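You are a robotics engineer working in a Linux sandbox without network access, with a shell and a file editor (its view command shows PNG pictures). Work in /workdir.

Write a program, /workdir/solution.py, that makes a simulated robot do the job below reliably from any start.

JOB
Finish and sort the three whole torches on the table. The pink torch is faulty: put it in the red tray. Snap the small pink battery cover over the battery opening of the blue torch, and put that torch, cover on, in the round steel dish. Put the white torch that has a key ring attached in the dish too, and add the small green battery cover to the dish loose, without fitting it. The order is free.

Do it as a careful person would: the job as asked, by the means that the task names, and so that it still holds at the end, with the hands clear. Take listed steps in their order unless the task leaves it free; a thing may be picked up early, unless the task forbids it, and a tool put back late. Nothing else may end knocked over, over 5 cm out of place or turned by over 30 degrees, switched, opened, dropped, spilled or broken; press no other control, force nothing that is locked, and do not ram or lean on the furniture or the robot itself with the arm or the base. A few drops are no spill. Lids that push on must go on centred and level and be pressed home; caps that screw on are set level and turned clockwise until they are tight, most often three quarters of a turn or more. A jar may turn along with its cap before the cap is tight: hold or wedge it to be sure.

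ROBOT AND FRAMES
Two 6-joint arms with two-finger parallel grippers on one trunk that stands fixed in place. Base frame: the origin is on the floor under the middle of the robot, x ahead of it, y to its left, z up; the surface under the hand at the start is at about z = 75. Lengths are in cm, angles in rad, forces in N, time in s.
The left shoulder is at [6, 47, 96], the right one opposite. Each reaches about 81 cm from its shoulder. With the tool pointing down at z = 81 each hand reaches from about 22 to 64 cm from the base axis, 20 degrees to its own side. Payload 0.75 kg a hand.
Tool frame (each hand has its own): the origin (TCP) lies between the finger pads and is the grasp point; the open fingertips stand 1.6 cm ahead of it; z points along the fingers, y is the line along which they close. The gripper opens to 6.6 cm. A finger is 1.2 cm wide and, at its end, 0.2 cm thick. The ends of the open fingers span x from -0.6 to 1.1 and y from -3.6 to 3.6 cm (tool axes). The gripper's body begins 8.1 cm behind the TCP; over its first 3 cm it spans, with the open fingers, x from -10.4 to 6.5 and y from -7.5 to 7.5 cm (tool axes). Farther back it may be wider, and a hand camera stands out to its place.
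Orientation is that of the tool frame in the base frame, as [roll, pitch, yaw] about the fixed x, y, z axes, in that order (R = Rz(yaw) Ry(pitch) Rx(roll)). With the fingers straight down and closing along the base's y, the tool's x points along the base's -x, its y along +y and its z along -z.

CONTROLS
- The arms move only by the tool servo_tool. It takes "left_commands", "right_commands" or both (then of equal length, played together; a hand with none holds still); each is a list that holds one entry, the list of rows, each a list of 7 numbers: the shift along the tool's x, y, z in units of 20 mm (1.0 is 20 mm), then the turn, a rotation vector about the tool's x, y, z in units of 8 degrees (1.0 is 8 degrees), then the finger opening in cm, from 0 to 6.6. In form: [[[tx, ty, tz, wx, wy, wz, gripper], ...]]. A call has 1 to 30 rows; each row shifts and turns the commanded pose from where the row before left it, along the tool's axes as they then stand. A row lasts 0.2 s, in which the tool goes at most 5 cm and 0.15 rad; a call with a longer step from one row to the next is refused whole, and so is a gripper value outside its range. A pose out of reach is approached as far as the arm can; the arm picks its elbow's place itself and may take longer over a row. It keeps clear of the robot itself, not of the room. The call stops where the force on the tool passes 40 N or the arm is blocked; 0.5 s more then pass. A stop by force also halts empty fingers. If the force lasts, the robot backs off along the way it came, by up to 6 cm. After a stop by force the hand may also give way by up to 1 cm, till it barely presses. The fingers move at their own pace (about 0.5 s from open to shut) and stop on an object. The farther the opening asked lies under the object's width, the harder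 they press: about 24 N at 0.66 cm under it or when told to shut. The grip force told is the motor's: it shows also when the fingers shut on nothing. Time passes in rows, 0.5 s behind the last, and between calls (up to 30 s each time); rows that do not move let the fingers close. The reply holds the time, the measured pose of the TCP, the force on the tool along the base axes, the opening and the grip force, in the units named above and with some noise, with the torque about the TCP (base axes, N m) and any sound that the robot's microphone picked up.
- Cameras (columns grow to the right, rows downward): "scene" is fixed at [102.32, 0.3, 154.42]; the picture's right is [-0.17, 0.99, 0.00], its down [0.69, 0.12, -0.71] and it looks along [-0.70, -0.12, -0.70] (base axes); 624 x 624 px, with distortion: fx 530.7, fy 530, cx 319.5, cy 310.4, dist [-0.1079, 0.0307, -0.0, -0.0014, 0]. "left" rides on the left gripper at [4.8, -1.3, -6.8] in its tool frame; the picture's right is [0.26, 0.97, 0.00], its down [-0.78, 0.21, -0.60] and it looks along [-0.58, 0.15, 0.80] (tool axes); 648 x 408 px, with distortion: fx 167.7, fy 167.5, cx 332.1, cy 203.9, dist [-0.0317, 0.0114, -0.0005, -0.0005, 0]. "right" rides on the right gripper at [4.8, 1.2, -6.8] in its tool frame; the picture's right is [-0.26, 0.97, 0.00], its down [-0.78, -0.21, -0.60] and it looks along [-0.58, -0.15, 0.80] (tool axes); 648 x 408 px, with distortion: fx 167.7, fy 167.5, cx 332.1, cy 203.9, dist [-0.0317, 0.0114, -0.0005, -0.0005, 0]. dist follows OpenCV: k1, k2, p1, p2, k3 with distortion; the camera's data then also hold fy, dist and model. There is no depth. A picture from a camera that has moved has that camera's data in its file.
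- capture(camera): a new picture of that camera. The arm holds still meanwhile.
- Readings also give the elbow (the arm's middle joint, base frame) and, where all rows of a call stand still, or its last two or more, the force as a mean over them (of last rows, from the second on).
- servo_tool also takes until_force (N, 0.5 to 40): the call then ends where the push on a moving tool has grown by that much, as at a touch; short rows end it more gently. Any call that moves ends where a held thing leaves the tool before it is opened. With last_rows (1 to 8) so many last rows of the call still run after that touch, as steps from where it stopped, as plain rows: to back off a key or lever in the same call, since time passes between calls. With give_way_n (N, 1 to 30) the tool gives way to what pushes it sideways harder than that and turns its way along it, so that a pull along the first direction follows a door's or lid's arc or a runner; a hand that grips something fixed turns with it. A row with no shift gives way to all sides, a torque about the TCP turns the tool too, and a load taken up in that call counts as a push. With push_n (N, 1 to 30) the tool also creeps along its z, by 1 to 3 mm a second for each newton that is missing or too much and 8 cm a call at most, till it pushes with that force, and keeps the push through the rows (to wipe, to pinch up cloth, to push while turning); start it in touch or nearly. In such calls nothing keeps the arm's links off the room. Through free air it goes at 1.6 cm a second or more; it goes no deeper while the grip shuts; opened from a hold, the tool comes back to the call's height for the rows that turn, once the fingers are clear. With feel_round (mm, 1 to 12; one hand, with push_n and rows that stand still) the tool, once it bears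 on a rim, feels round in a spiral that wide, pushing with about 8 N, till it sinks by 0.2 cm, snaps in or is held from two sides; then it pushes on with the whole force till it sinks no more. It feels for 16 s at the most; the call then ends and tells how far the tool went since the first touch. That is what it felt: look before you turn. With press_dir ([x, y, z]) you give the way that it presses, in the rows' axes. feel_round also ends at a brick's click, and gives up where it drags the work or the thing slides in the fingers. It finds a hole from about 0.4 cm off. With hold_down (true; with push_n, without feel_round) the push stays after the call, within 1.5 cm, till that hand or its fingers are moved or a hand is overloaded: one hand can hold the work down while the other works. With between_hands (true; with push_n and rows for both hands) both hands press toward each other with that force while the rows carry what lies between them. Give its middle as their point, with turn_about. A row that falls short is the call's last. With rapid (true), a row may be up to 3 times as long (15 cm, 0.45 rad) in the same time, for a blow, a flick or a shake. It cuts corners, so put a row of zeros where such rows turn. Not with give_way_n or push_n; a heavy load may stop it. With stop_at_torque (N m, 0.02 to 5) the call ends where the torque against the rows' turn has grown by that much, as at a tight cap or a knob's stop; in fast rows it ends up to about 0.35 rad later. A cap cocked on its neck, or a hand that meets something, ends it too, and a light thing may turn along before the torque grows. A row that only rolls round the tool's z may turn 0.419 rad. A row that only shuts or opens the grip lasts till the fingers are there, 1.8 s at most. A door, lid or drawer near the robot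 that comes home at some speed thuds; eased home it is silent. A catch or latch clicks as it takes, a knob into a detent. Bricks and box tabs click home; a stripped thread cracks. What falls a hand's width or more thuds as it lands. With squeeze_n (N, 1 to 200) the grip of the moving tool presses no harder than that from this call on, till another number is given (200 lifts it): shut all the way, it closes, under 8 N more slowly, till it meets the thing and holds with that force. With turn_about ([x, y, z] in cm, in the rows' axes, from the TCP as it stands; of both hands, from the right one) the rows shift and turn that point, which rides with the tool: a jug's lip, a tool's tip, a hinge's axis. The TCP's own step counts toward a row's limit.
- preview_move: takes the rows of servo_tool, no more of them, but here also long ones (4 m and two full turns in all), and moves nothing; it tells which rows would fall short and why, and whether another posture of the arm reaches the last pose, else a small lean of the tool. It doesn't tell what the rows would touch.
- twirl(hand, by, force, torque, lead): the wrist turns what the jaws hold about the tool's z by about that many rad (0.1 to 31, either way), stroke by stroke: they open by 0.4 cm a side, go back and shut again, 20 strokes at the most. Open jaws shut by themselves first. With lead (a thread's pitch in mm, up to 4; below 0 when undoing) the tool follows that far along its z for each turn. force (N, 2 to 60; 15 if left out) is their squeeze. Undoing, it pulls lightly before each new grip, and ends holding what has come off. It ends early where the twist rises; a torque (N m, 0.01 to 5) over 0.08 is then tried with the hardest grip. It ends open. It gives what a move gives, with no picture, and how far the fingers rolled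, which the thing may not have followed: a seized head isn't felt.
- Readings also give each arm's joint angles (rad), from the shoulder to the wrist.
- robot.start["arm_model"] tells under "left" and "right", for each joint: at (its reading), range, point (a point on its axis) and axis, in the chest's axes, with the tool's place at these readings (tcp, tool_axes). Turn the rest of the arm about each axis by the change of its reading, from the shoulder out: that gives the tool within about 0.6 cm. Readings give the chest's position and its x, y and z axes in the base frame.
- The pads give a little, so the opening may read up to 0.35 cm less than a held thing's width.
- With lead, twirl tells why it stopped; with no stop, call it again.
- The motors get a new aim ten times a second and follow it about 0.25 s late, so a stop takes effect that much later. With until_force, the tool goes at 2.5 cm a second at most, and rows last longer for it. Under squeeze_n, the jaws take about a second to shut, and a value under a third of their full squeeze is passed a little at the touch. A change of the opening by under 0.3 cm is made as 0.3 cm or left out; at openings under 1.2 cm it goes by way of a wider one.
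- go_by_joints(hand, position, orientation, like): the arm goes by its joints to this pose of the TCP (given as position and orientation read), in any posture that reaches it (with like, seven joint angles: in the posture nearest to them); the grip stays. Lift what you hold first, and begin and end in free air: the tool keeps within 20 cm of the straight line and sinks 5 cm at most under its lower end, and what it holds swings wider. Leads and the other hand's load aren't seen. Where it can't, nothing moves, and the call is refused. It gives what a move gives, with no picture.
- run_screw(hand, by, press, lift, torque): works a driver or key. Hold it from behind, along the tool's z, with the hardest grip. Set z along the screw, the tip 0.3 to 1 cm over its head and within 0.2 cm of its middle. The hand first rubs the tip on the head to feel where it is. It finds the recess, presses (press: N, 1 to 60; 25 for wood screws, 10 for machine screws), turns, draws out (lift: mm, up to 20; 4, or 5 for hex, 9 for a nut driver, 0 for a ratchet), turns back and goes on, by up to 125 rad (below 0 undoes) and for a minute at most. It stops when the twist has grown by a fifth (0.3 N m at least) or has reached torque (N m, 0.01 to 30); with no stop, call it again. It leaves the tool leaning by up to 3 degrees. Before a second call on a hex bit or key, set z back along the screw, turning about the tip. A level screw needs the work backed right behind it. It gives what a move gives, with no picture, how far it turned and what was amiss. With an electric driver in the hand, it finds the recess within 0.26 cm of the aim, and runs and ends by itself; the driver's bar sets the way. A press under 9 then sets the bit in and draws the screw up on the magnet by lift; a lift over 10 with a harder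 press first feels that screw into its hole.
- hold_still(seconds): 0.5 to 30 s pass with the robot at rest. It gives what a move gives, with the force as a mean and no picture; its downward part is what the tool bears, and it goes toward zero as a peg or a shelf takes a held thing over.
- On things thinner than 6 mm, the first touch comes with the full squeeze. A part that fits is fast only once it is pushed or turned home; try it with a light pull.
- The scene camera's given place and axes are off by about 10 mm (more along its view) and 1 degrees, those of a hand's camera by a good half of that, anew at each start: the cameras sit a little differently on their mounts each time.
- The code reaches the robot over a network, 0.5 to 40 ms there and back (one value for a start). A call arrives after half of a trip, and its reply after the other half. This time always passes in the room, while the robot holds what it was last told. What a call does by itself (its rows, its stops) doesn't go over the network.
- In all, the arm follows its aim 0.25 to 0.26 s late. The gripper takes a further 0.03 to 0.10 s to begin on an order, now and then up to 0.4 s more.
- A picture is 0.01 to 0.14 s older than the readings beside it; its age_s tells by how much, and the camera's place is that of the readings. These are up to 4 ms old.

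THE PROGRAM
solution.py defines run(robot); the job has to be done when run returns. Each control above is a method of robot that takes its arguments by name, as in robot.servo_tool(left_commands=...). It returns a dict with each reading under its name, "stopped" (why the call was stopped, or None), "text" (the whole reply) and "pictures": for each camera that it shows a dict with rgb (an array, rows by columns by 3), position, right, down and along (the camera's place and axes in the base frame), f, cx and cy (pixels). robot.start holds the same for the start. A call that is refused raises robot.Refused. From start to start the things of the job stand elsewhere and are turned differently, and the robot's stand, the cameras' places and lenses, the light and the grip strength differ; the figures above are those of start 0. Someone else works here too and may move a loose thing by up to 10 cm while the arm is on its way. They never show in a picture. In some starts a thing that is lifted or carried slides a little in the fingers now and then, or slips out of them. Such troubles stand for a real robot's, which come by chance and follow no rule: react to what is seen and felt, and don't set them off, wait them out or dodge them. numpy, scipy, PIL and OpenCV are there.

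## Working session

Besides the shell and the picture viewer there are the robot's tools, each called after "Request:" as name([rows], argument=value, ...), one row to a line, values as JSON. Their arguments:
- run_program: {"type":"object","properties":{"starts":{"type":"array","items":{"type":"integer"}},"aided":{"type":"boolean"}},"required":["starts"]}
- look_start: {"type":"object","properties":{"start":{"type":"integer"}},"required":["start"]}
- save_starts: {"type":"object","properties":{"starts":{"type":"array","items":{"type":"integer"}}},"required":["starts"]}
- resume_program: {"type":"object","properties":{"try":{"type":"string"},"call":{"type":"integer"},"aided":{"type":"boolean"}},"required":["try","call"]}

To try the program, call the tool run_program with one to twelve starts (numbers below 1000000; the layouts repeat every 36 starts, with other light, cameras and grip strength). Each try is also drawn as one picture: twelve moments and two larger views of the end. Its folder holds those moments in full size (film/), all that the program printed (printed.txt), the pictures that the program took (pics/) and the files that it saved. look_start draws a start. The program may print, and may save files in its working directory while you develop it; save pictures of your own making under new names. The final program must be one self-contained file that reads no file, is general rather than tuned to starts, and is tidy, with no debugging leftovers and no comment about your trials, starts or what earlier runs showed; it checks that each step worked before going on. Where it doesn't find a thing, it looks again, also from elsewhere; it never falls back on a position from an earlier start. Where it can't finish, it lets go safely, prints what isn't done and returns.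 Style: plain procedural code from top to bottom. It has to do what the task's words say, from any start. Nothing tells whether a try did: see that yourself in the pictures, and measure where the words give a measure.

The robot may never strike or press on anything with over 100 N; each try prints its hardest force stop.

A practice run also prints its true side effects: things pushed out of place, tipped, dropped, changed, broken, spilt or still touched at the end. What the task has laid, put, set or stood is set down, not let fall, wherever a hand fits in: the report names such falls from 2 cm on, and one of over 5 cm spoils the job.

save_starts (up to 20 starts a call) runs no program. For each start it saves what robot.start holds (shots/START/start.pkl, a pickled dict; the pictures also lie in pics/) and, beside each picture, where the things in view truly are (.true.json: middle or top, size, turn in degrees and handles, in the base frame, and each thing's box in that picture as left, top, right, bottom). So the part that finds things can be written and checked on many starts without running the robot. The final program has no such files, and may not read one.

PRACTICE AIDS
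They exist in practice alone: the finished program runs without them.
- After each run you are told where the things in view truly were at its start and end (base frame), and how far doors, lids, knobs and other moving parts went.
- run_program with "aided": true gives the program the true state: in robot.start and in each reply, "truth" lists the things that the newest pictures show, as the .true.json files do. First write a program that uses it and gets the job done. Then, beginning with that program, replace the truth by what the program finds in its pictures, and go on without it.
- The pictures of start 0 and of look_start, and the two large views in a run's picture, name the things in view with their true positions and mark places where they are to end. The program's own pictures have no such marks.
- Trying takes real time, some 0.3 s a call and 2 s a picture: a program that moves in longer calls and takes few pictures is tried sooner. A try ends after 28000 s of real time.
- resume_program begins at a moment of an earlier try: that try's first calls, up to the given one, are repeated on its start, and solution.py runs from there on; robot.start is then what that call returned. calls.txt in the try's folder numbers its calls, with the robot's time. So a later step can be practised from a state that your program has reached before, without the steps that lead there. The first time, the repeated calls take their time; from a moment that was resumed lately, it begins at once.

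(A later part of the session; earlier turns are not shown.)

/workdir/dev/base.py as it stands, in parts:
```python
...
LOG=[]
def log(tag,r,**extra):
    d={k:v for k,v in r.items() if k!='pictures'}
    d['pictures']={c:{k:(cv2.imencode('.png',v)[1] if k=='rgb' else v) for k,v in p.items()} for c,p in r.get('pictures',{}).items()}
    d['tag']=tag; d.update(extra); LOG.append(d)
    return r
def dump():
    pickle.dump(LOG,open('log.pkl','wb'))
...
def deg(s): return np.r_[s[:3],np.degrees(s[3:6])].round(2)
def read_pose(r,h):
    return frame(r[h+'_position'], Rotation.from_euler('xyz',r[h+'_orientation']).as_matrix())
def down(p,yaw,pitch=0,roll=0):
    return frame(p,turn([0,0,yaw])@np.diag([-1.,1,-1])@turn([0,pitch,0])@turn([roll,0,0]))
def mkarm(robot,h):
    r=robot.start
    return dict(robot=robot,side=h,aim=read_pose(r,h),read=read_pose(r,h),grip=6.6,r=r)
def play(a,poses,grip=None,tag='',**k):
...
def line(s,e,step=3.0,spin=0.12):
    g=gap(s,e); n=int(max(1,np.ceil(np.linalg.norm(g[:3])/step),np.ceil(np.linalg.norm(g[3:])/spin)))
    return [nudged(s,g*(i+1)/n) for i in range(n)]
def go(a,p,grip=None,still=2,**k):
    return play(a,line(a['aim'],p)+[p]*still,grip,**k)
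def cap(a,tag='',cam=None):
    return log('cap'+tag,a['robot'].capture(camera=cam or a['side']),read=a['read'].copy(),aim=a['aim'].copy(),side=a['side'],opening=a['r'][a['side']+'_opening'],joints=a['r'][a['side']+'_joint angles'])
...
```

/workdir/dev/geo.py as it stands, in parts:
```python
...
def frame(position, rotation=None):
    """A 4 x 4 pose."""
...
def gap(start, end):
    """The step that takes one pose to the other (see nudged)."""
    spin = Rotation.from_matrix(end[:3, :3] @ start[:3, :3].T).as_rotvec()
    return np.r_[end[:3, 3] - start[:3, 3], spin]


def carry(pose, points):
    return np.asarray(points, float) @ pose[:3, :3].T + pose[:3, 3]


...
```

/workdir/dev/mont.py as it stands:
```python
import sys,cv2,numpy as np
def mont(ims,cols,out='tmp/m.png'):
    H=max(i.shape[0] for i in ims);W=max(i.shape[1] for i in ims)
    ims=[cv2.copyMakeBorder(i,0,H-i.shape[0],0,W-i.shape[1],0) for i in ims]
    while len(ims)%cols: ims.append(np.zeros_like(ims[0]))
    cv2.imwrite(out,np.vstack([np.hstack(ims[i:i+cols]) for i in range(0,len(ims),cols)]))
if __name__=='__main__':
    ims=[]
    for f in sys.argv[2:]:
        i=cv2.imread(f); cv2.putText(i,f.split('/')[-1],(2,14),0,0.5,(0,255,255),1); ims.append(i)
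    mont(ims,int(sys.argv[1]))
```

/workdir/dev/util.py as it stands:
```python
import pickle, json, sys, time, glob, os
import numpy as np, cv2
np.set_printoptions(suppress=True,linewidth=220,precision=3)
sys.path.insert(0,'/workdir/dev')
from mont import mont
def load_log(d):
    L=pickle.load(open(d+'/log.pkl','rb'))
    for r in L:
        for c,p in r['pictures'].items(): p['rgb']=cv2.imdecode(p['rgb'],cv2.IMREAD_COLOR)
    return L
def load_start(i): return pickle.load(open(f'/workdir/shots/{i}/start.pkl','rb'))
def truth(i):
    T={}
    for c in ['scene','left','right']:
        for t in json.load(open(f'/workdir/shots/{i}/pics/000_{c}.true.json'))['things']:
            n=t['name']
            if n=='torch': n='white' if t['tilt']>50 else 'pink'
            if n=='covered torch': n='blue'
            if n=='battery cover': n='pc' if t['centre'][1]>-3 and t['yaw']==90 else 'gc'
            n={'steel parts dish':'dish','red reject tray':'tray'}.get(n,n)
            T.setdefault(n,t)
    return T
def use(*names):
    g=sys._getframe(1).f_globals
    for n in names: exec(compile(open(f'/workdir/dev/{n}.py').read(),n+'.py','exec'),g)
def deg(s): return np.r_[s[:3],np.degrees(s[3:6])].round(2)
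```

```bash
cd /workdir; cut -c1-330 runs/005_start12/printed.txt | head -24; cat > tmp/a.py <<'E'
import sys; sys.path.insert(0,'dev')
from util import *
L=load_log('runs/005_start12')
for i,r in enumerate(L):
    if r['tag'].startswith('mv') and i>26 and i<70: print(i,r['left_position'],r['left_joint angles'],r['left_force'],r['aim'][:3,3])
E
python3 tmp/a.py
```

```text
 err [ 0.08 -0.06  0.06  0.99  0.12 -0.02] F [-0.2, -5.4, 5.6] o 6.6 0.0
 err [-0.08  0.11  0.81  0.41 -0.15 -0.17] F [-0.8, 3.1, 6.8] o 6.6 0.1
 err [ 0.08  0.18 -0.27  0.97 -0.44  0.03] F [1.8, -2.1, 5.5] o 6.6 0.1
 err [-0.01  0.35 -0.31  0.8  -0.49 -0.02] F [2.6, -3.5, 4.8] o 6.6 0.1
 err [ 0.2   0.42 -0.49  1.01 -0.28  0.38] F [3.2, -3.6, 5.2] o 6.6 0.1
 err [ 0.25  0.55 -0.46  1.28 -0.32  0.42] F [4.4, -6.5, 4.5] o 6.6 0.0
 err [ 0.28  0.41 -0.56  1.32 -0.32  0.36] F [-3.7, 5.8, 3.9] o 6.6 0.1
 err [ 0.02  0.42 -0.4   1.2  -0.46  0.04] F [2.9, -3.4, 4.8] o 6.6 0.1
 err [ 0.16  0.46 -0.26  0.93 -0.29  0.07] F [3.0, -2.5, 4.7] o 6.6 0.0
STOPPED ['left hand out of reach, approached as far as the arm can: row 12 (row 12: joint 2 at its end (1 is at the shoulder); short by 1.0 cm and 0.122 rad)'] None
 err [0. 0. 0. 0. 0. 0.] F [-19.5, 26.3, 10.7] o 6.6 0.1
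STOPPED ['left hand out of reach, approached as far as the arm can: row 1 (row 1: joint 2 at its end (1 is at the shoulder); short by 1.2 cm and 0.052 rad)'] None
 err [0. 0. 0. 0. 0. 0.] F [-4.5, 7.8, 11.7] o 6.6 0.1
STOPPED ['left hand out of reach, approached as far as the arm can: row 1 (row 1: joint 2 at its end (1 is at the shoulder); short by 1.2 cm and 0.087 rad)'] None
 err [0. 0. 0. 0. 0. 0.] F [-4.9, 8.5, 12.0] o 6.6 0.1
STOPPED ['left hand out of reach, approached as far as the arm can: row 1 (row 1: joint 2 at its end (1 is at the shoulder); short by 1.9 cm and 0.052 rad)'] None
 err [0. 0. 0. 0. 0. 0.] F [-5.1, 7.9, 10.9] o 6.6 0.0
STOPPED ['left hand out of reach, approached as far as the arm can: row 1 (row 1: joint 2 at its end (1 is at the shoulder); short by 0.3 cm and 0.052 rad)'] None
 err [0. 0. 0. 0. 0. 0.] F [-10.2, 14.6, 9.7] o 6.6 0.2
STOPPED ['left hand out of reach, approached as far as the arm can: row 1 (row 1: joint 2 at its end (1 is at the shoulder); short by 1.1 cm and 0.087 rad)'] None
 err [0. 0. 0. 0. 0. 0.] F [-2.2, 2.8, 9.2] o 6.6 0.1
STOPPED ['left hand out of reach, approached as far as the arm can: row 2 (row 2: joint 2 at its end (1 is at the shoulder); short by 0.4 cm and 0.105 rad)'] stopped in row 3 (left hand): the force on the tool passed its limit at 40 N (the readings are from after the stop); the commanded pose is now the measured one
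 err [0. 0. 0. 0. 0. 0.] F [7.9, -11.8, 0.6] o 6.6 0.0
STOPPED ['left hand out of reach, approached as far as the arm can: row 1 (row 1: joint 2 at its end (1 is at the shoulder); short by 0.6 cm and 0.087 rad)'] None
27 [34.91, 20.13, 99.44] [0.757, 0.145, 0.0, 1.607, -0.017, 1.403, 0.75] [-4.2, 3.3, -0.4] [ 35. -35. 100.]
28 [34.73, 10.56, 94.45] [0.911, 0.419, 0.0, 1.372, -0.017, 1.377, 0.909] [-10.9, 15.0, -2.5] [35. 10. 95.]
29 [39.93, 5.41, 84.46] [0.894, 0.78, 0.0, 1.086, -0.017, 1.293, 2.463] [-15.2, 17.8, 0.5] [40.   5.  85.2]
30 [39.65, 8.65, 80.04] [0.857, 0.771, 0.0, 1.262, -0.017, 1.161, 2.435] [14.7, -18.9, -5.3] [40.   8.  82.7]
31 [40.08, 8.18, 78.43] [0.857, 0.791, 0.0, 1.281, -0.017, 1.077, 2.435] [1.8, -2.1, 5.5] [40.   8.  78.7]
33 [39.47, 9.0, 79.85] [0.855, 0.764, 0.0, 1.281, -0.019, 1.152, 2.433] [-2.0, 1.4, -8.8] [40.   8.  82.7]
34 [41.86, 7.53, 81.92] [0.84, 0.799, 0.0, 1.138, -0.016, 1.222, 1.648] [-14.5, 15.0, 2.9] [42.   7.  82.7]
35 [41.99, 7.35, 78.39] [0.84, 0.855, 0.0, 1.157, -0.017, 1.134, 1.646] [2.6, -3.5, 4.8] [42.   7.  78.7]
37 [41.45, 8.04, 79.57] [0.838, 0.84, 0.0, 1.147, -0.017, 1.211, 1.646] [-2.7, 2.2, -7.8] [42.   7.  82.7]
38 [43.13, 5.59, 81.87] [0.846, 0.897, 0.0, 0.951, -0.016, 1.314, 0.859] [-8.2, 10.6, 2.1] [43.   5.  82.7]
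39 [43.2, 5.42, 78.21] [0.846, 0.951, 0.0, 0.974, -0.016, 1.227, 0.859] [3.2, -3.6, 5.2] [43.   5.  78.7]
41 [42.7, 5.99, 79.28] [0.846, 0.946, 0.0, 0.948, -0.016, 1.309, 0.859] [-1.8, 1.9, -7.6] [43.   5.  82.7]
42 [42.05, 3.82, 81.25] [0.881, 0.944, 0.0, 0.883, -0.017, 1.344, 0.096] [-14.5, 19.0, -1.8] [42.   3.  82.7]
43 [42.25, 3.55, 78.24] [0.881, 0.99, 0.0, 0.895, -0.017, 1.271, 0.094] [4.4, -6.5, 4.5] [42.   3.  78.7]
45 [41.73, 4.18, 79.21] [0.881, 0.983, 0.0, 0.878, -0.017, 1.344, 0.089] [-1.7, 1.9, -8.5] [42.   3.  82.7]
46 [39.99, 3.0, 79.74] [0.92, 0.96, 0.0, 0.904, -0.019, 1.333, -0.635] [19.3, -25.0, -5.2] [40.   2.  82.7]
47 [40.28, 2.41, 78.14] [0.922, 0.976, 0.0, 0.927, -0.021, 1.255, -0.637] [-3.7, 5.8, 3.9] [40.   2.  78.7]
49 [39.73, 3.19, 79.46] [0.922, 0.956, 0.0, 0.922, -0.021, 1.328, -0.639] [-2.1, 2.0, -7.4] [40.   2.  82.7]
50 [39.67, 1.79, 79.9] [0.845, 0.773, 0.0, 1.306, 0.326, 0.845, -0.918] [14.3, -18.4, -6.7] [40.   1.  82.7]
51 [40.02, 1.42, 78.3] [0.845, 0.796, 0.0, 1.332, 0.36, 0.752, -0.958] [2.9, -3.4, 4.8] [40.   1.  78.7]
53 [39.42, 2.11, 79.75] [0.845, 0.763, 0.0, 1.332, 0.333, 0.829, -0.927] [-1.3, 2.7, -8.8] [40.   1.  82.7]
54 [44.05, 5.57, 81.88] [0.942, 0.754, 0.0, 1.285, -0.417, 0.923, 1.155] [-11.4, 17.9, 2.2] [44.   5.  82.7]
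55 [44.16, 5.46, 78.44] [0.944, 0.817, 0.0, 1.295, -0.452, 0.852, 1.211] [3.0, -2.5, 4.7] [44.   5.  78.7]
57 [43.72, 6.12, 79.65] [0.944, 0.792, 0.0, 1.288, -0.426, 0.92, 1.171] [-1.3, 2.5, -8.0] [44.   5.  82.7]
58 [39.95, 5.49, 86.51] [0.894, 0.754, 0.0, 1.063, -0.023, 1.342, -0.098] [-16.6, 18.7, -0.8] [40.   5.  87.2]
59 [41.85, -1.77, 84.56] [0.942, 1.19, 0.0, 0.283, -0.017, 1.639, -1.311] [-19.5, 26.3, 10.7] [41.9 -3.9 81.5]
61 [40.94, -2.38, 83.63] [0.962, 1.194, 0.0, 0.309, -0.019, 1.616, -1.349] [-4.5, 7.8, 11.7] [37.616 -6.478 81.5  ]
63 [40.94, -2.41, 83.42] [0.962, 1.194, 0.0, 0.314, -0.017, 1.609, -1.342] [-4.9, 8.5, 12.0] [41.9 -3.9 81.5]
65 [40.84, -2.42, 82.97] [0.963, 1.196, 0.0, 0.326, -0.017, 1.6, -1.326] [-5.1, 7.9, 10.9] [39.376 -8.216 81.5  ]
67 [40.72, -2.54, 82.93] [0.963, 1.196, 0.0, 0.326, -0.01, 1.597, -1.269] [-10.2, 14.6, 9.7] [41.9 -3.9 81.5]
69 [40.71, -2.48, 82.17] [0.963, 1.199, 0.0, 0.344, -0.01, 1.581, -1.243] [-2.2, 2.8, 9.2] [41.754 -8.898 81.5  ]
```

```bash
cd /workdir; cat > dev/kin.py <<'E'


# ---------------------------------------------------------------- arm kinematics

def make_chain(start, side):
    """The arm's six real joints in the base frame."""
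    model = start["arm_model"][side]
    chest = frame(start["chest position"], np.array(start["chest axes"], float).T)
    real = [i for i, axis in enumerate(model["axis"]) if np.linalg.norm(axis) > 0.5]
    axes = np.array(model["axis"], float)[real] @ chest[:3, :3].T
    tool = frame(model["tcp"], Rotation.from_matrix(np.array(model["tool_axes"], float).T).as_matrix())
    return {"real": real, "at": np.array(model["at"])[real], "range": np.array(model["range"])[real],
            "points": carry(chest, np.array(model["point"])[real]), "tool": chest @ tool,
            "axes": axes / np.linalg.norm(axes, axis=1, keepdims=True)}


def forward(chain, angles):
    """The tool's pose at these joint angles, and its Jacobian (cm and rad per rad)."""
    moved, points, axes = np.eye(4), [], []
    for point, axis, change in zip(chain["points"], chain["axes"], angles - chain["at"]):
        points.append(carry(moved, point))
        axes.append(moved[:3, :3] @ axis)
        spin = cv2.Rodrigues(axis * change)[0]
        moved = moved @ frame(point - spin @ point, spin)
    tool = moved @ chain["tool"]
    return tool, np.c_[np.cross(axes, tool[:3, 3] - np.array(points)), axes].T


def solve_joints(chain, pose, seed):
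    """Joint angles near the seed that give the pose, or None."""
    angles, weight = np.array(seed, float), np.array([1, 1, 1, 20, 20, 20])
    for _ in range(40):
        tool, jacobian = forward(chain, angles)
        miss = gap(tool, pose) * weight
        if np.linalg.norm(miss) < 0.003:
            return angles
        jacobian = jacobian * weight[:, None]
        step = np.linalg.solve(jacobian.T @ jacobian + 0.5 * np.eye(6), jacobian.T @ miss)
        angles += step / max(1, np.abs(step).max() / 0.4)
    return None
E
cat > dev/e3.py <<'E'
def run(robot):
    log('start',robot.start)
    L=mkarm(robot,'left'); ch=make_chain(robot.start,'left')
    def st(t):
        r=L['r']; q=np.array(r['left_joint angles'])[ch['real']]
        qa=solve_joints(ch,L['aim'],q); qr=solve_joints(ch,L['read'],q)
        tool,J=forward(ch,qr); w=np.r_[np.array(r['left_force'])/100,r['left_wrist_torque']]
        print(t,r['clock'],'err',deg(gap(L['aim'],L['read'])),'dq',((qr-qa)*1000).round(0),'tau',(J.T@w).round(1),'F',r['left_force'])
    def hold(n,t=0.5):
        for i in range(n):
            r=log('hold',robot.hold_still(seconds=t),aim=L['aim'].copy(),side='left'); L['r']=r; L['read']=read_pose(r,'left'); st('  hold')
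    def mv(p,step=3,t='mv'):
        play(L,line(L['aim'],p,step)); st(t)
    u=np.array([29,-42,0])/51.04; v=np.array([-u[1],u[0],0]); z=np.array([0,0,1.])
    P=np.array([35,5,86.])
    go(L,down([35,10,95],0));mv(down(P,0)); hold(4); hold(1,5)
    mv(down(P+3*z,0),t='up3'); hold(6); hold(1,5)
    mv(down(P,0),t='down3'); hold(3); hold(1,5)
    mv(down(P+3*z,0),0.3,t='up3 slow'); hold(3); 
    mv(down(P,0),0.3,t='down3 slow'); hold(2)
    mv(down(P-3*u,0),t='in3'); hold(4)
    mv(down(P,0),t='out3'); hold(3)
    mv(down(P+3*v,0),t='side3'); hold(3)
    mv(down(P,0),t='side-3'); hold(3)
    mv(down(P+10*z,0),t='up10'); hold(6)
    mv(down(P,0),t='down10'); hold(3)
    mv(down(P,1.0),t='yaw'); hold(3)
    mv(down(P,0),t='yaw'); hold(3)
    dump()
E
cat dev/geo.py dev/kin.py dev/base.py dev/e3.py > solution.py
```

```text
(no output)
```

Request:
run_program(starts=[12])

```text
start 12: the program ran to its end; ended at 88 s after 63 calls; force stops 0; side effects: none; picture: runs/006_start12/film.png
truly, at the start (base frame, cm): torch middle [53.6, 12.0, 76.5], turned 139.0 degrees; red reject tray middle [29.0, 20.5, 76.7], turned 102.0 degrees; covered torch middle [41.9, -3.9, 76.5], turned 96.0 degrees; steel parts dish middle [47.5, -19.2, 76.7], turned -158.0 degrees; battery cover middle [26.5, -19.2, 75.2], turned 7.0 degrees; torch middle [69.9, -27.9, 76.2], turned -69.0 degrees; pliers middle [34.9, 78.8, 75.8], turned 180.0 degrees; screw jar middle [51.0, 61.0, 78.0], turned 90.0 degrees; press lever middle [58.9, 46.2, 100.2], turned to -0.0 degrees (shut 0.0, open 100.0); kitchen scale middle [61.0, 74.0, 75.9], turned 90.0 degrees; battery cover middle [40.0, 5.0, 75.2], turned 90.0 degrees; light module middle [63.1, -7.0, 75.5],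 turned -96.0 degrees; press ram middle [64.0, 42.0, 91.0], slid to -0.0 (shut 0.0, open 5.2); light module middle [67.0, -10.9, 75.5], turned -80.0 degrees; light module middle [63.4, -1.1, 75.7], turned -131.0 degrees; kitchen scale tare button middle [69.6, 79.5, 76.9], slid to -0.0 (shut 0.0, open 0.2)
truly, at the end (base frame, cm): torch middle [53.6, 12.0, 76.5], turned 139.0 degrees; red reject tray middle [29.0, 20.5, 76.7], turned 102.0 degrees; covered torch middle [41.9, -3.9, 76.5], turned 96.0 degrees; steel parts dish middle [47.5, -19.2, 76.7], turned -158.0 degrees; battery cover middle [26.5, -19.2, 75.2], turned 7.0 degrees; torch middle [69.9, -27.9, 76.2], turned -69.0 degrees; battery cover middle [40.0, 5.0, 75.2], turned 90.0 degrees; mating upper half middle [62.0, 8.8, 75.7], turned 41.0 degrees; lower shell middle [63.5, 4.9, 75.7], turned 71.0 degrees; light module middle [63.4, -1.1, 75.7], turned -131.0 degrees; light module middle [63.1, -7.0, 75.5], turned -96.0 degrees; light module middle [66.6, -2.7, 75.7], turned -106.0 degrees; mating upper half middle [68.0, 4.3, 75.7], turned -166.0 degrees; light module middle [67.3, -5.5, 75.7], turned 59.0 degrees; mating upper half middle [69.1, 1.3, 75.9], turned 112.0 degrees; mating upper half middle [69.9, 8.5, 75.5], turned 161.0 degrees
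truly, parts that move: press lever turns from 0 (shut) to 100 (open) degrees: -0 at the start, -0 to -0 on the way, -0 at the end; press ram slides from 0 (shut) to 52 (open) mm: -0 at the start, -0 to -0 on the way, -0 at the end; kitchen scale tare button slides from 0 (shut) to 2 (open) mm: -0 at the start, -0 to -0 on the way, -0 at the end
 [ 0.   2.9  0.3 -0.  -1.3  0. ] F [3.1, -4.6, -6.3]
  hold 68.2 err [-0.23  0.22 -2.64  3.01  0.8   0.07] dq [  8.  41.  18. -18.  -8.  11.] tau [-0.4  2.  -0.4 -0.2 -1.5  0. ] F [4.3, -5.0, -4.6]
  hold 69.3 err [-0.21  0.21 -2.6   3.01  0.69  0.07] dq [  9.  41.  18. -20.  -8.  12.] tau [ 0.   1.6 -0.6 -0.1 -1.5  0. ] F [3.8, -5.6, -3.8]
  hold 70.3 err [-0.2   0.21 -2.56  2.9   0.69  0.07] dq [  8.  40.  19. -18.  -9.  11.] tau [ 0.3  2.3 -0.4  0.1 -1.6  0. ] F [3.6, -6.4, -5.2]
  hold 71.4 err [-0.23  0.21 -2.52  2.9   0.69  0.07] dq [  9.  39.  19. -18.  -9.  12.] tau [ 0.2  2.1 -0.2  0.  -1.4  0. ] F [3.2, -5.3, -4.7]
  hold 72.4 err [-0.22  0.2  -2.48  2.9   0.69  0.07] dq [  9.  39.  17. -18.  -7.  12.] tau [ 0.1  1.5 -1.   0.  -1.8 -0. ] F [4.4, -6.8, -3.6]
down10 73.8 err [-0.1   0.   -0.31  0.89 -0.57 -0.2 ] dq [  8.   7.  -2. -18.   2.  11.] tau [-0.1 -2.6 -2.2 -0.1 -0.4 -0.1] F [2.4, -3.0, 5.0]
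  hold 74.8 err [-0.11  0.   -0.36  0.89 -0.57 -0.2 ] dq [  8.   8.  -1. -18.   0.  11.] tau [-0.4 -3.  -2.3 -0.2 -0.2 -0.1] F [2.6, -2.2, 6.2]
  hold 75.8 err [-0.12  0.02 -0.4   0.89 -0.57 -0.2 ] dq [  8.   7.   1. -18.  -1.  11.] tau [ 0.1 -2.6 -1.8 -0.  -0.1 -0. ] F [1.3, -2.1, 5.3]
  hold 76.9 err [-0.13  0.05 -0.44  1.01 -0.46 -0.2 ] dq [  8.   9.   0. -18.   1.  11.] tau [ 0.2 -2.2 -1.3  0.   0.2 -0. ] F [0.4, -1.2, 4.8]
yaw 79.2 err [-0.04  0.29 -0.7   1.21 -0.34 -0.71] dq [  4.  10.   7. -18.  -3.  -2.] tau [ 0.1 -1.6 -0.5 -0.   0.4 -0.1] F [-0.9, 1.2, 3.6]
  hold 80.2 err [-0.01  0.32 -0.7   1.22 -0.34 -0.42] dq [  3.  10.   8. -18.  -3.   2.] tau [ 0.4  0.1  2.6  0.1  1.8 -0.1] F [-6.8, 8.6, 1.3]
  hold 81.3 err [ 0.    0.32 -0.71  1.22 -0.34 -0.42] dq [  3.  10.   7. -18.  -3.   2.] tau [ 0.1  0.4  2.3 -0.1  1.4 -0.1] F [-5.1, 7.2, 0.4]
  hold 82.3 err [ 0.    0.32 -0.72  1.22 -0.34 -0.42] dq [  3.  10.   7. -18.  -3.   2.] tau [ 0.4  0.3  2.3  0.1  1.5 -0.1] F [-5.7, 7.0, 0.7]
yaw 84.7 err [-0.01  0.34 -0.73  1.18 -0.23  0.27] dq [  2.  10.   8. -16.  -3.  12.] tau [-0.3  1.6  4.9 -0.1  3.   0. ] F [-9.3, 14.3, -0.4]
  hold 85.7 err [ 0.    0.33 -0.73  1.18 -0.23  0.27] dq [  2.  10.   7. -16.  -3.  12.] tau [-0.2  1.1  4.6 -0.1  3.   0. ] F [-9.3, 14.1, 0.5]
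  hold 86.7 err [ 0.01  0.32 -0.72  1.18 -0.23  0.27] dq [  2.  11.   6. -16.  -2.  12.] tau [0.1 1.6 4.5 0.  2.7 0. ] F [-9.0, 12.5, -0.7]
  hold 87.8 err [ 0.02  0.29 -0.72  1.18 -0.23  0.27] dq [  2.  12.   4. -16.  -1.  13.] tau [-0.3  0.9  4.  -0.1  2.5  0. ] F [-7.9, 12.2, 0.5]
```

```bash
cd /workdir; cat $(ls -d runs/* | tail -1)/printed.txt | tr -s ' '
```

```text
mv 6.5 err [-0.07 0.77 -0.68 1.52 0.11 -0.02] dq [ -2. 2. 22. -14. -0. 3.] tau [-0.1 2. 5.9 0.1 4.1 0. ] F [-10.4, 15.1, 0.8]
 hold 7.6 err [-0.07 0.69 -0.69 1.52 -0.11 0.04] dq [ -0. 2. 20. -18. -2. 7.] tau [ 0.2 1.1 4.7 0.1 3.6 -0. ] F [-9.2, 12.7, 2.0]
 hold 8.6 err [-0.06 0.66 -0.68 1.52 -0.11 0.04] dq [ 0. 3. 18. -18. -1. 7.] tau [-0.3 0.4 4.1 -0. 3.3 -0. ] F [-7.8, 12.2, 3.0]
 hold 9.7 err [-0.05 0.64 -0.68 1.41 -0.12 -0.03] dq [ -0. 3. 19. -17. -3. 5.] tau [-0.4 0.7 3.8 -0.1 3. 0. ] F [-6.8, 11.0, 2.1]
 hold 10.7 err [-0.07 0.63 -0.69 1.41 -0.12 -0.03] dq [ 0. 3. 19. -17. -3. 6.] tau [-0.3 0.3 3.4 0. 2.8 0. ] F [-6.7, 10.5, 2.8]
 hold 16.2 err [-0.03 0.54 -0.67 1.29 -0.23 -0.09] dq [ 1. 4. 17. -17. -4. 5.] tau [-0.5 0. 2. -0.1 1.8 -0. ] F [-3.6, 6.8, 2.0]
up3 17.0 err [-0.13 0.71 -2.65 2.67 0.69 0.02] dq [ 1. 39. 23. -17. -17. 6.] tau [-0.6 4.2 3.5 -0.1 0.6 0. ] F [-2.1, 5.2, -8.0]
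 hold 18.0 err [-0.14 0.72 -2.57 2.67 0.69 0.02] dq [ 1. 38. 23. -17. -16. 6.] tau [-0.2 3.7 2.8 -0. 0.3 -0. ] F [-2.1, 3.8, -7.4]
 hold 19.0 err [-0.13 0.7 -2.52 2.61 0.63 0.02] dq [ 1. 37. 23. -18. -16. 7.] tau [-0.3 2.7 2. -0.1 0.1 -0. ] F [-1.3, 2.9, -5.6]
 hold 20.1 err [-0.13 0.64 -2.45 2.61 0.63 0.02] dq [ 2. 38. 19. -17. -13. 7.] tau [-0.1 2.9 1.8 0. -0.1 -0. ] F [-0.7, 1.4, -6.1]
 hold 21.1 err [-0.12 0.63 -2.41 2.61 0.63 0.02] dq [ 2. 38. 18. -17. -11. 7.] tau [-0.3 2.2 1.4 -0.1 -0.1 0. ] F [-0.3, 1.5, -4.8]
 hold 22.1 err [-0.1 0.62 -2.41 2.5 0.57 -0.05] dq [ 1. 37. 19. -17. -14. 6.] tau [-0.2 2.4 1.4 -0. -0.2 -0. ] F [-0.1, 0.9, -5.2]
 hold 23.2 err [-0.09 0.6 -2.37 2.5 0.51 -0.05] dq [ 2. 37. 18. -18. -13. 6.] tau [-0.3 2.3 1.1 -0.1 -0.4 0. ] F [0.6, 0.1, -5.2]
 hold 28.7 err [-0.07 0.55 -2.2 2.27 0.4 0.02] dq [ 2. 33. 18. -17. -14. 7.] tau [ 0.2 1.6 0. 0.1 -0.8 -0. ] F [1.5, -2.7, -4.1]
down3 29.5 err [ 0.19 0.16 -0.33 0.89 -0.57 -0.09] dq [ 2. 8. -3. -18. 2. 7.] tau [ 0. -2.9 -2.4 0. -0.4 -0. ] F [2.3, -3.2, 5.6]
 hold 30.5 err [ 0.16 0.16 -0.41 0.89 -0.57 -0.09] dq [ 2. 9. -1. -18. -0. 7.] tau [-0.2 -3.2 -2.4 -0.1 -0.3 -0. ] F [2.4, -2.6, 6.3]
 hold 31.5 err [ 0.15 0.17 -0.45 0.89 -0.52 -0.09] dq [ 2. 9. -1. -17. -1. 7.] tau [-0.9 -2.4 -1.7 -0.3 -0.1 -0. ] F [2.9, -1.0, 4.9]
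 hold 32.6 err [ 0.14 0.2 -0.44 0.89 -0.52 -0.09] dq [ 2. 8. 1. -17. -1. 6.] tau [-0.4 -2.4 -1.6 -0.2 0. -0. ] F [1.7, -1.0, 5.1]
 hold 38.1 err [ 0.08 0.23 -0.59 1.12 -0.4 -0.09] dq [ 3. 11. 1. -18. 0. 8.] tau [-0.1 -1.9 -0.9 -0. 0.3 -0. ] F [0.1, 0.2, 4.2]
up3 slow 40.6 err [-0.23 0.7 -2.8 3.13 0.86 -0. ] dq [ 3. 45. 18. -19. -10. 9.] tau [ 0. 4.1 2.4 0.1 -0.2 -0. ] F [-0.9, 1.3, -8.7]
 hold 41.7 err [-0.22 0.68 -2.73 3.01 0.86 -0.11] dq [ 3. 44. 18. -18. -10. 6.] tau [-0.2 4. 2.2 -0.1 -0.3 0. ] F [-0.2, 1.0, -8.6]
 hold 42.7 err [-0.21 0.66 -2.68 3.01 0.8 -0.11] dq [ 3. 44. 16. -19. -9. 7.] tau [-0.1 3.5 1.6 -0. -0.6 -0. ] F [0.5, -0.4, -7.8]
 hold 43.8 err [-0.19 0.61 -2.62 2.9 0.8 -0.11] dq [ 3. 44. 14. -18. -8. 6.] tau [-0.4 4.1 2.8 -0.2 0.1 -0.1] F [-1.0, 3.3, -8.4]
down3 slow 46.3 err [ 0.04 0.24 -0.44 1.12 -0.4 -0.09] dq [ 3. 8. 1. -18. 3. 8.] tau [-0.1 -2.8 -3.3 -0.1 -1.1 -0. ] F [4.7, -6.2, 4.7]
 hold 47.3 err [ 0.03 0.25 -0.47 1.12 -0.4 -0.09] dq [ 3. 8. 2. -18. 2. 8.] tau [ 0. -2. -1.5 -0. -0.1 -0. ] F [1.5, -2.1, 4.2]
 hold 48.4 err [ 0.04 0.23 -0.5 1.18 -0.4 -0.09] dq [ 4. 10. 0. -19. 3. 9.] tau [ 0. -2. -1.4 -0. -0.1 -0.1] F [1.3, -1.7, 4.1]
in3 49.1 err [-0.1 0.44 -2.34 2.61 0.69 -0.11] dq [ 3. 50. -2. -18. -4. 9.] tau [-0. -0.4 -5.7 -0. -3.8 -0. ] F [11.9, -17.0, -3.8]
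 hold 50.2 err [-0.17 0.55 -2.37 2.73 0.69 -0.11] dq [ 3. 48. 4. -19. -5. 10.] tau [-0.2 -0.4 -5.5 -0.1 -3.7 -0. ] F [11.8, -16.3, -3.5]
 hold 51.2 err [-0.17 0.56 -2.36 2.73 0.69 -0.11] dq [ 3. 47. 4. -19. -5. 10.] tau [ 0. -0.2 -5.2 0. -3.6 0. ] F [11.1, -16.1, -3.9]
 hold 52.2 err [-0.18 0.57 -2.35 2.61 0.69 -0.11] dq [ 3. 46. 6. -18. -8. 9.] tau [ 0.1 0.3 -4.5 0. -3.3 -0. ] F [10.0, -14.8, -4.5]
 hold 53.3 err [-0.18 0.57 -2.33 2.61 0.69 -0.11] dq [ 3. 45. 6. -18. -7. 9.] tau [ 0.4 -0. -4.5 0.2 -3.1 -0. ] F [9.0, -14.4, -3.7]
out3 54.0 err [-0.17 0.54 -0.65 1.12 -0.4 -0.02] dq [ 3. -2. 26. -18. -12. 10.] tau [-0.3 2.3 6.1 -0.1 3.6 -0. ] F [-10.7, 16.5, -1.1]
 hold 55.0 err [-0.09 0.45 -0.64 1.24 -0.4 -0.02] dq [ 4. 3. 17. -19. -6. 10.] tau [ 0.3 2.1 5.8 0.2 3.5 -0. ] F [-11.6, 15.8, -0.8]
 hold 56.1 err [-0.08 0.43 -0.63 1.12 -0.4 -0.02] dq [ 3. 3. 17. -18. -8. 9.] tau [-0.1 1.5 5.4 0. 3.4 -0. ] F [-10.7, 15.9, 0.3]
 hold 57.1 err [-0.07 0.41 -0.62 1.12 -0.4 -0.02] dq [ 3. 4. 16. -18. -7. 9.] tau [ 0.2 1.4 4.8 0.1 3. -0. ] F [-9.9, 13.6, -0.1]
side3 57.9 err [-0.21 0.33 -0.61 1.12 -0.4 0.1 ] dq [ 6. 2. 17. -19. -9. 14.] tau [-0.6 2.2 6. -0.1 3.6 0. ] F [-11.3, 16.4, -1.0]
 hold 58.9 err [-0.15 0.34 -0.56 1.12 -0.4 0.1 ] dq [ 5. 3. 15. -19. -7. 13.] tau [0.4 2.1 6. 0.2 3.6 0. ] F [-13.1, 15.5, -0.8]
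 hold 59.9 err [-0.13 0.33 -0.56 1.12 -0.4 0.1 ] dq [ 5. 3. 14. -19. -6. 13.] tau [0. 1.7 5.4 0.1 3.3 0. ] F [-11.5, 14.5, -0.3]
 hold 61.0 err [-0.12 0.32 -0.55 1.12 -0.4 0.1 ] dq [ 5. 4. 13. -19. -5. 13.] tau [0.3 1.4 4.7 0.2 2.9 0. ] F [-10.7, 12.6, -0.1]
side-3 61.7 err [ 0.02 0.31 -0.56 1.12 -0.52 -0.09] dq [ 3. 7. 8. -20. -4. 9.] tau [ 0.1 -1.2 -0.4 0. 0.2 -0. ] F [-0.7, 0.7, 2.6]
 hold 62.8 err [-0.03 0.29 -0.58 1.12 -0.4 -0.09] dq [ 4. 7. 8. -18. -3. 9.] tau [-0.3 -1.6 -0.6 -0.1 0.2 -0.1] F [0.0, 1.1, 3.3]
 hold 63.8 err [-0.04 0.29 -0.57 1.12 -0.4 -0.09] dq [ 4. 7. 8. -18. -3. 9.] tau [ 0.2 -1.3 -0.4 0. 0.3 -0. ] F [-1.0, 0.8, 2.9]
 hold 64.8 err [-0.05 0.29 -0.58 1.12 -0.4 -0.09] dq [ 4. 7. 9. -18. -3. 9.] tau [-0.5 -0.9 -0.2 -0.2 0.3 -0.1] F [0.1, 1.8, 2.1]
up10 66.2 err [-0.27 0.27 -2.9 3.13 0.8 0.07] dq [ 9. 42. 27. -19. -15. 12.] tau [ 0.4 4.1 2.5 0.1 -0.2 -0. ] F [-1.5, 0.8, -8.8]
 hold 67.2 err [-0.23 0.23 -2.69 3.13 0.8 0.07] dq [ 9. 43. 18. -19. -7. 12.] tau [ 0. 2.9 0.3 -0. -1.3 0. ] F [3.1, -4.6, -6.3]
 hold 68.2 err [-0.23 0.22 -2.64 3.01 0.8 0.07] dq [ 8. 41. 18. -18. -8. 11.] tau [-0.4 2. -0.4 -0.2 -1.5 0. ] F [4.3, -5.0, -4.6]
 hold 69.3 err [-0.21 0.21 -2.6 3.01 0.69 0.07] dq [ 9. 41. 18. -20. -8. 12.] tau [ 0. 1.6 -0.6 -0.1 -1.5 0. ] F [3.8, -5.6, -3.8]
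 hold 70.3 err [-0.2 0.21 -2.56 2.9 0.69 0.07] dq [ 8. 40. 19. -18. -9. 11.] tau [ 0.3 2.3 -0.4 0.1 -1.6 0. ] F [3.6, -6.4, -5.2]
 hold 71.4 err [-0.23 0.21 -2.52 2.9 0.69 0.07] dq [ 9. 39. 19. -18. -9. 12.] tau [ 0.2 2.1 -0.2 0. -1.4 0. ] F [3.2, -5.3, -4.7]
 hold 72.4 err [-0.22 0.2 -2.48 2.9 0.69 0.07] dq [ 9. 39. 17. -18. -7. 12.] tau [ 0.1 1.5 -1. 0. -1.8 -0. ] F [4.4, -6.8, -3.6]
down10 73.8 err [-0.1 0. -0.31 0.89 -0.57 -0.2 ] dq [ 8. 7. -2. -18. 2. 11.] tau [-0.1 -2.6 -2.2 -0.1 -0.4 -0.1] F [2.4, -3.0, 5.0]
 hold 74.8 err [-0.11 0. -0.36 0.89 -0.57 -0.2 ] dq [ 8. 8. -1. -18. 0. 11.] tau [-0.4 -3. -2.3 -0.2 -0.2 -0.1] F [2.6, -2.2, 6.2]
 hold 75.8 err [-0.12 0.02 -0.4 0.89 -0.57 -0.2 ] dq [ 8. 7. 1. -18. -1. 11.] tau [ 0.1 -2.6 -1.8 -0. -0.1 -0. ] F [1.3, -2.1, 5.3]
 hold 76.9 err [-0.13 0.05 -0.44 1.01 -0.46 -0.2 ] dq [ 8. 9. 0. -18. 1. 11.] tau [ 0.2 -2.2 -1.3 0. 0.2 -0. ] F [0.4, -1.2, 4.8]
yaw 79.2 err [-0.04 0.29 -0.7 1.21 -0.34 -0.71] dq [ 4. 10. 7. -18. -3. -2.] tau [ 0.1 -1.6 -0.5 -0. 0.4 -0.1] F [-0.9, 1.2, 3.6]
 hold 80.2 err [-0.01 0.32 -0.7 1.22 -0.34 -0.42] dq [ 3. 10. 8. -18. -3. 2.] tau [ 0.4 0.1 2.6 0.1 1.8 -0.1] F [-6.8, 8.6, 1.3]
 hold 81.3 err [ 0. 0.32 -0.71 1.22 -0.34 -0.42] dq [ 3. 10. 7. -18. -3. 2.] tau [ 0.1 0.4 2.3 -0.1 1.4 -0.1] F [-5.1, 7.2, 0.4]
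 hold 82.3 err [ 0. 0.32 -0.72 1.22 -0.34 -0.42] dq [ 3. 10. 7. -18. -3. 2.] tau [ 0.4 0.3 2.3 0.1 1.5 -0.1] F [-5.7, 7.0, 0.7]
yaw 84.7 err [-0.01 0.34 -0.73 1.18 -0.23 0.27] dq [ 2. 10. 8. -16. -3. 12.] tau [-0.3 1.6 4.9 -0.1 3. 0. ] F [-9.3, 14.3, -0.4]
 hold 85.7 err [ 0. 0.33 -0.73 1.18 -0.23 0.27] dq [ 2. 10. 7. -16. -3. 12.] tau [-0.2 1.1 4.6 -0.1 3. 0. ] F [-9.3, 14.1, 0.5]
 hold 86.7 err [ 0.01 0.32 -0.72 1.18 -0.23 0.27] dq [ 2. 11. 6. -16. -2. 12.] tau [0.1 1.6 4.5 0. 2.7 0. ] F [-9.0, 12.5, -0.7]
 hold 87.8 err [ 0.02 0.29 -0.72 1.18 -0.23 0.27] dq [ 2. 12. 4. -16. -1. 13.] tau [-0.3 0.9 4. -0.1 2.5 0. ] F [-7.9, 12.2, 0.5]
```

```bash
cd /workdir; cat > dev/e4.py <<'E'
def mk2(robot,h):
    a=mkarm(robot,h); a['chain']=make_chain(robot.start,h)
    a['q']=solve_joints(a['chain'],a['read'],a['chain']['at'])
    a['sag']=np.array([0,.015,.008,0,-.003,0]); a['band']=np.array([.003,.015,.010,.015,.006,.005])
    a['P']=np.array([np.diag([.008**2,.005**2]) for i in range(6)])
    return a
def glide(a,poses,grip=None,still=3,tag='',tol=0.0006):
    ch=a['chain']; q=a['q'].copy(); q0=q.copy(); d=np.zeros(6); aims=[]; anchor=q.copy(); run=np.zeros(6)
    for p in poses:
        q=solve_joints(ch,p,q)
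        mv=np.abs(q-anchor)>tol
        nd=np.where(mv,np.sign(q-anchor),d); run=np.where(nd==d,run,0)+np.abs(q-anchor)*mv; d=nd
        anchor=np.where(mv,q,anchor)
        qa=q-a['sag']+d*a['band']
        aims.append(forward(ch,qa)[0])
    aims+= [aims[-1]]*still+[forward(ch,q-a['sag'])[0]]
    full=[];last=a['aim']
    for p in aims: full+=line(last,p,4.5,0.14); last=p
    play(a,full,grip,tag=tag)
    a['q']=solve_joints(ch,a['read'],q)
    e=a['q']-qa
    LOG[-1].update(q=a['q'].copy(),qa=qa,d=d,runq=run,q0=q0,qt=q)
    far=np.abs(q-q0).max()
    for i in range(6):
        a['P'][i]+=np.diag([(0.02*min(far,0.5))**2+.0005**2,(0.005*min(far,.5))**2+.0002**2])
        if d[i]:
            H=np.array([1,-d[i]]); inn=e[i]-H@[a['sag'][i],a['band'][i]]
            K=a['P'][i]@H/(H@a['P'][i]@H+.001**2)
            a['sag'][i]+=K[0]*inn; a['band'][i]+=K[1]*inn; a['P'][i]-=np.outer(K,H@a['P'][i])
    print(tag,'err',deg(gap(poses[-1],a['read'])),'want',((q-q0)*1000).round(0),'miss',((a['q']-q)*1000).round(1),'sag',(a['sag']*1000).round(0),'band',(a['band']*1000).round(0))
def to(a,p,grip=None,step=2.0,**k): glide(a,line(a['read'],p,step,0.1),grip,**k)
E
cat > dev/e5.py <<'E'
def run(robot):
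    log('start',robot.start)
    rng=np.random.default_rng(0)
    L=mk2(robot,'left'); R=mk2(robot,'right')
    to(R,down([35,-35,100],0)); to(L,down([33,8,95],0))
    P=np.array([32,5,87.])
    for i in range(8):
        p=down(P+rng.uniform(-3,3,3),rng.uniform(-.6,.6),rng.uniform(-.1,.1),rng.uniform(-.1,.1)); to(L,p,tag='big'); cap(L,'cal')
    for k in range(8):
        p=down(P+rng.uniform(-.3,.3,3),0)
        for i in range(3): to(L,p,tag='small%d'%i)
        cap(L,'cal')
    dump()
E
cat dev/geo.py dev/kin.py dev/base.py dev/e4.py dev/e5.py > solution.py
```

```text
(no output)
```

Request:
run_program(starts=[4])

```text
start 4: the program ran to its end; ended at 67 s after 50 calls; force stops 0; side effects: none; picture: runs/007_start4/film.png
truly, at the start (base frame, cm): torch middle [47.4, 20.1, 76.5], turned -119.0 degrees; red reject tray middle [31.9, 35.6, 76.7], turned -26.0 degrees; covered torch middle [28.8, -13.3, 76.5], turned -148.0 degrees; steel parts dish middle [49.4, -12.9, 76.7], turned -7.0 degrees; battery cover middle [25.3, -21.4, 75.2], turned 85.0 degrees; torch middle [64.9, -22.9, 76.2], turned -69.0 degrees; battery cover middle [35.0, 10.0, 75.2], turned 90.0 degrees; mating upper half middle [57.0, 13.8, 75.7], turned 41.0 degrees; lower shell middle [58.5, 9.9, 75.7], turned 71.0 degrees; light module middle [58.4, 3.9, 75.7], turned -131.0 degrees; light module middle [58.1, -2.0, 75.5], turned -96.0 degrees; mating upper half middle [63.0, 9.3, 75.7], turned -166.0 degrees; light module middle [61.6, 2.3, 75.7], turned -106.0 degrees; light module middle [62.0, -5.9, 75.5], turned -80.0 degrees; mating upper half middle [64.1, 6.3, 75.9], turned 112.0 degrees; light module middle [62.3, -0.5, 75.7], turned 59.0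 degrees
truly, at the end (base frame, cm): torch middle [47.4, 20.1, 76.5], turned -119.0 degrees; red reject tray middle [31.9, 35.6, 76.7], turned -26.0 degrees; covered torch middle [28.8, -13.3, 76.5], turned -148.0 degrees; steel parts dish middle [49.4, -12.9, 76.7], turned -7.0 degrees; battery cover middle [25.3, -21.4, 75.2], turned 85.0 degrees; torch middle [64.9, -22.9, 76.2], turned -69.0 degrees; battery cover middle [35.0, 10.0, 75.2], turned 90.0 degrees; mating upper half middle [57.0, 13.8, 75.7], turned 41.0 degrees; light module middle [58.4, 3.9, 75.7], turned -131.0 degrees; light module middle [58.1, -2.0, 75.5], turned -96.0 degrees; lower shell middle [58.5, 9.9, 75.7], turned 71.0 degrees; light module middle [61.6, 2.3, 75.7], turned -106.0 degrees; light module middle [62.3, -0.5, 75.7], turned 59.0 degrees; mating upper half middle [63.0, 9.3, 75.7], turned -166.0 degrees; light module middle [62.0, -5.9, 75.5], turned -80.0 degrees; mating upper half middle [64.1, 6.3, 75.9], turned 112.0 degrees
truly, parts that move: tuck box lid turns from 0 (shut) to 150 (open) degrees: -0 at the start, -0 to -0 on the way, -0 at the end
l1 err [ 0.02 -0.06 -0.06  0.03 -0.   -0.09] want [-1.  6. -3. -3. -0. -0.] miss [ 0.4  3.2 -3.5 -0.3  0.8 -1.1] sag [ 1.  8. -0. -5.  2.  2.] band [ 2. 19.  9.  4.  3.  2.]
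small2 err [-0.07  0.02 -0.17  0.03  0.11 -0.09] want [-0. -3.  3.  0. -1.  1.] miss [ 0.4  1.5  3.5  1.5 -3.4 -1.8] sag [ 1.  8.  1. -5.  1.  1.] band [ 2. 19.  8.  4.  3.  3.]
small0 err [ 0.04  0.17 -0.03  0.09  0.11 -0.03] want [ 4. -5.  3. -1.  1.  6.] miss [-2.8 -2.1  5.   0.9 -0.4 -3.7] sag [-0.  7.  3. -5.  1. -0.] band [ 2. 19.  7.  4.  3.  3.]
small1 err [-0.02  0.06  0.03  0.21 -0.11  0.15] want [ 3.  2. -5. -1.  0.  4.] miss [ 1.2 -1.1  1.  -3.8  2.1  5.2] sag [ 0.  7.  3. -6.  1.  2.] band [ 2. 19.  7.  4.  3.  3.]
small2 err [-0.01  0.02  0.08 -0.03  0.11  0.09] want [-1.  1. -1.  4. -2. -5.] miss [-0.8 -1.4 -0.2  2.2  2.1 -0. ] sag [ 0.  7.  3. -5.  2.  2.] band [ 2. 19.  7.  3.  3.  3.]
small0 err [-0.02 -0.13  0.01 -0.03 -0.11 -0.02] want [-2. -3. -5. -2.  7. -2.] miss [ 2.2  2.3 -4.2 -1.5  0.4  2.3] sag [ 1.  7.  2. -6.  2.  3.] band [ 2. 19.  7.  3.  3.  3.]
small1 err [ 0.01 -0.16  0.04 -0.38  0.   -0.03] want [-2. -2.  4.  1. -0. -2.] miss [ 0.1  0.5 -2.2  3.7 -3.9 -1.8] sag [ 1.  8.  1. -5.  2.  2.] band [ 2. 20.  7.  2.  3.  3.]
small2 err [-0.09  0.09 -0.04  0.09  0.11 -0.03] want [-0. -1.  2. -4.  4.  2.] miss [ 0.2 -1.9  5.   0.9 -0.6 -0.7] sag [ 1.  8.  3. -4.  1.  2.] band [ 2. 20.  6.  3.  3.  3.]
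small0 err [ 0.06 -0.08  0.13 -0.38 -0.29  0.02] want [ -0. -11.  24.  -1. -15.   1.] miss [ 0.1 -3.9  2.2 -0.8 -6.6  0.8] sag [ 1.  6.  4. -5. -2.  2.] band [ 2. 19.  6.  2.  2.  3.]
small1 err [-0.02 -0.04  0.13 -0.09 -0.11  0.09] want [-0.  4. -2.  1.  6. -1.] miss [ 1.1 -2.6 -0.1 -0.9  0.3  3. ] sag [ 1.  5.  3. -5. -1.  3.] band [ 2. 20.  6.  3.  2.  3.]
small2 err [-0.08  0.11  0.11  0.21  0.11  0.09] want [-1.  3.  0.  1. -0. -3.] miss [ 0.2 -3.3  1.9 -0.2  5.6  1.9] sag [ 1.  3.  3. -5. -1.  4.] band [ 2. 20.  6.  3.  2.  3.]
small0 err [-0.04  0.08 -0.07  0.21  0.17  0.03] want [  3.   3. -14.   0.   6.   1.] miss [-0.4  0.9  0.7  0.7  3.  -0.1] sag [ 1.  4.  4. -5. -0.  4.] band [ 2. 20.  6.  3.  2.  3.]
small1 err [ 0.14 -0.05  0.09  0.03 -0.23  0.02] want [ 0. -1. -1. -1. -3.  0.] miss [-0.4  1.4 -5.9 -4.   2.8  1.5] sag [ 1.  4.  2. -7.  1.  4.] band [ 2. 20.  6.  2.  2.  3.]
small2 err [ 0.02 -0.1   0.1  -0.21 -0.    0.09] want [ 0. -1.  6.  4. -3. -1.] miss [-0.  -0.3 -3.1  2.   0.4  0.8] sag [ 1.  4.  0. -6.  1.  4.] band [ 2. 20.  6.  2.  2.  4.]
```

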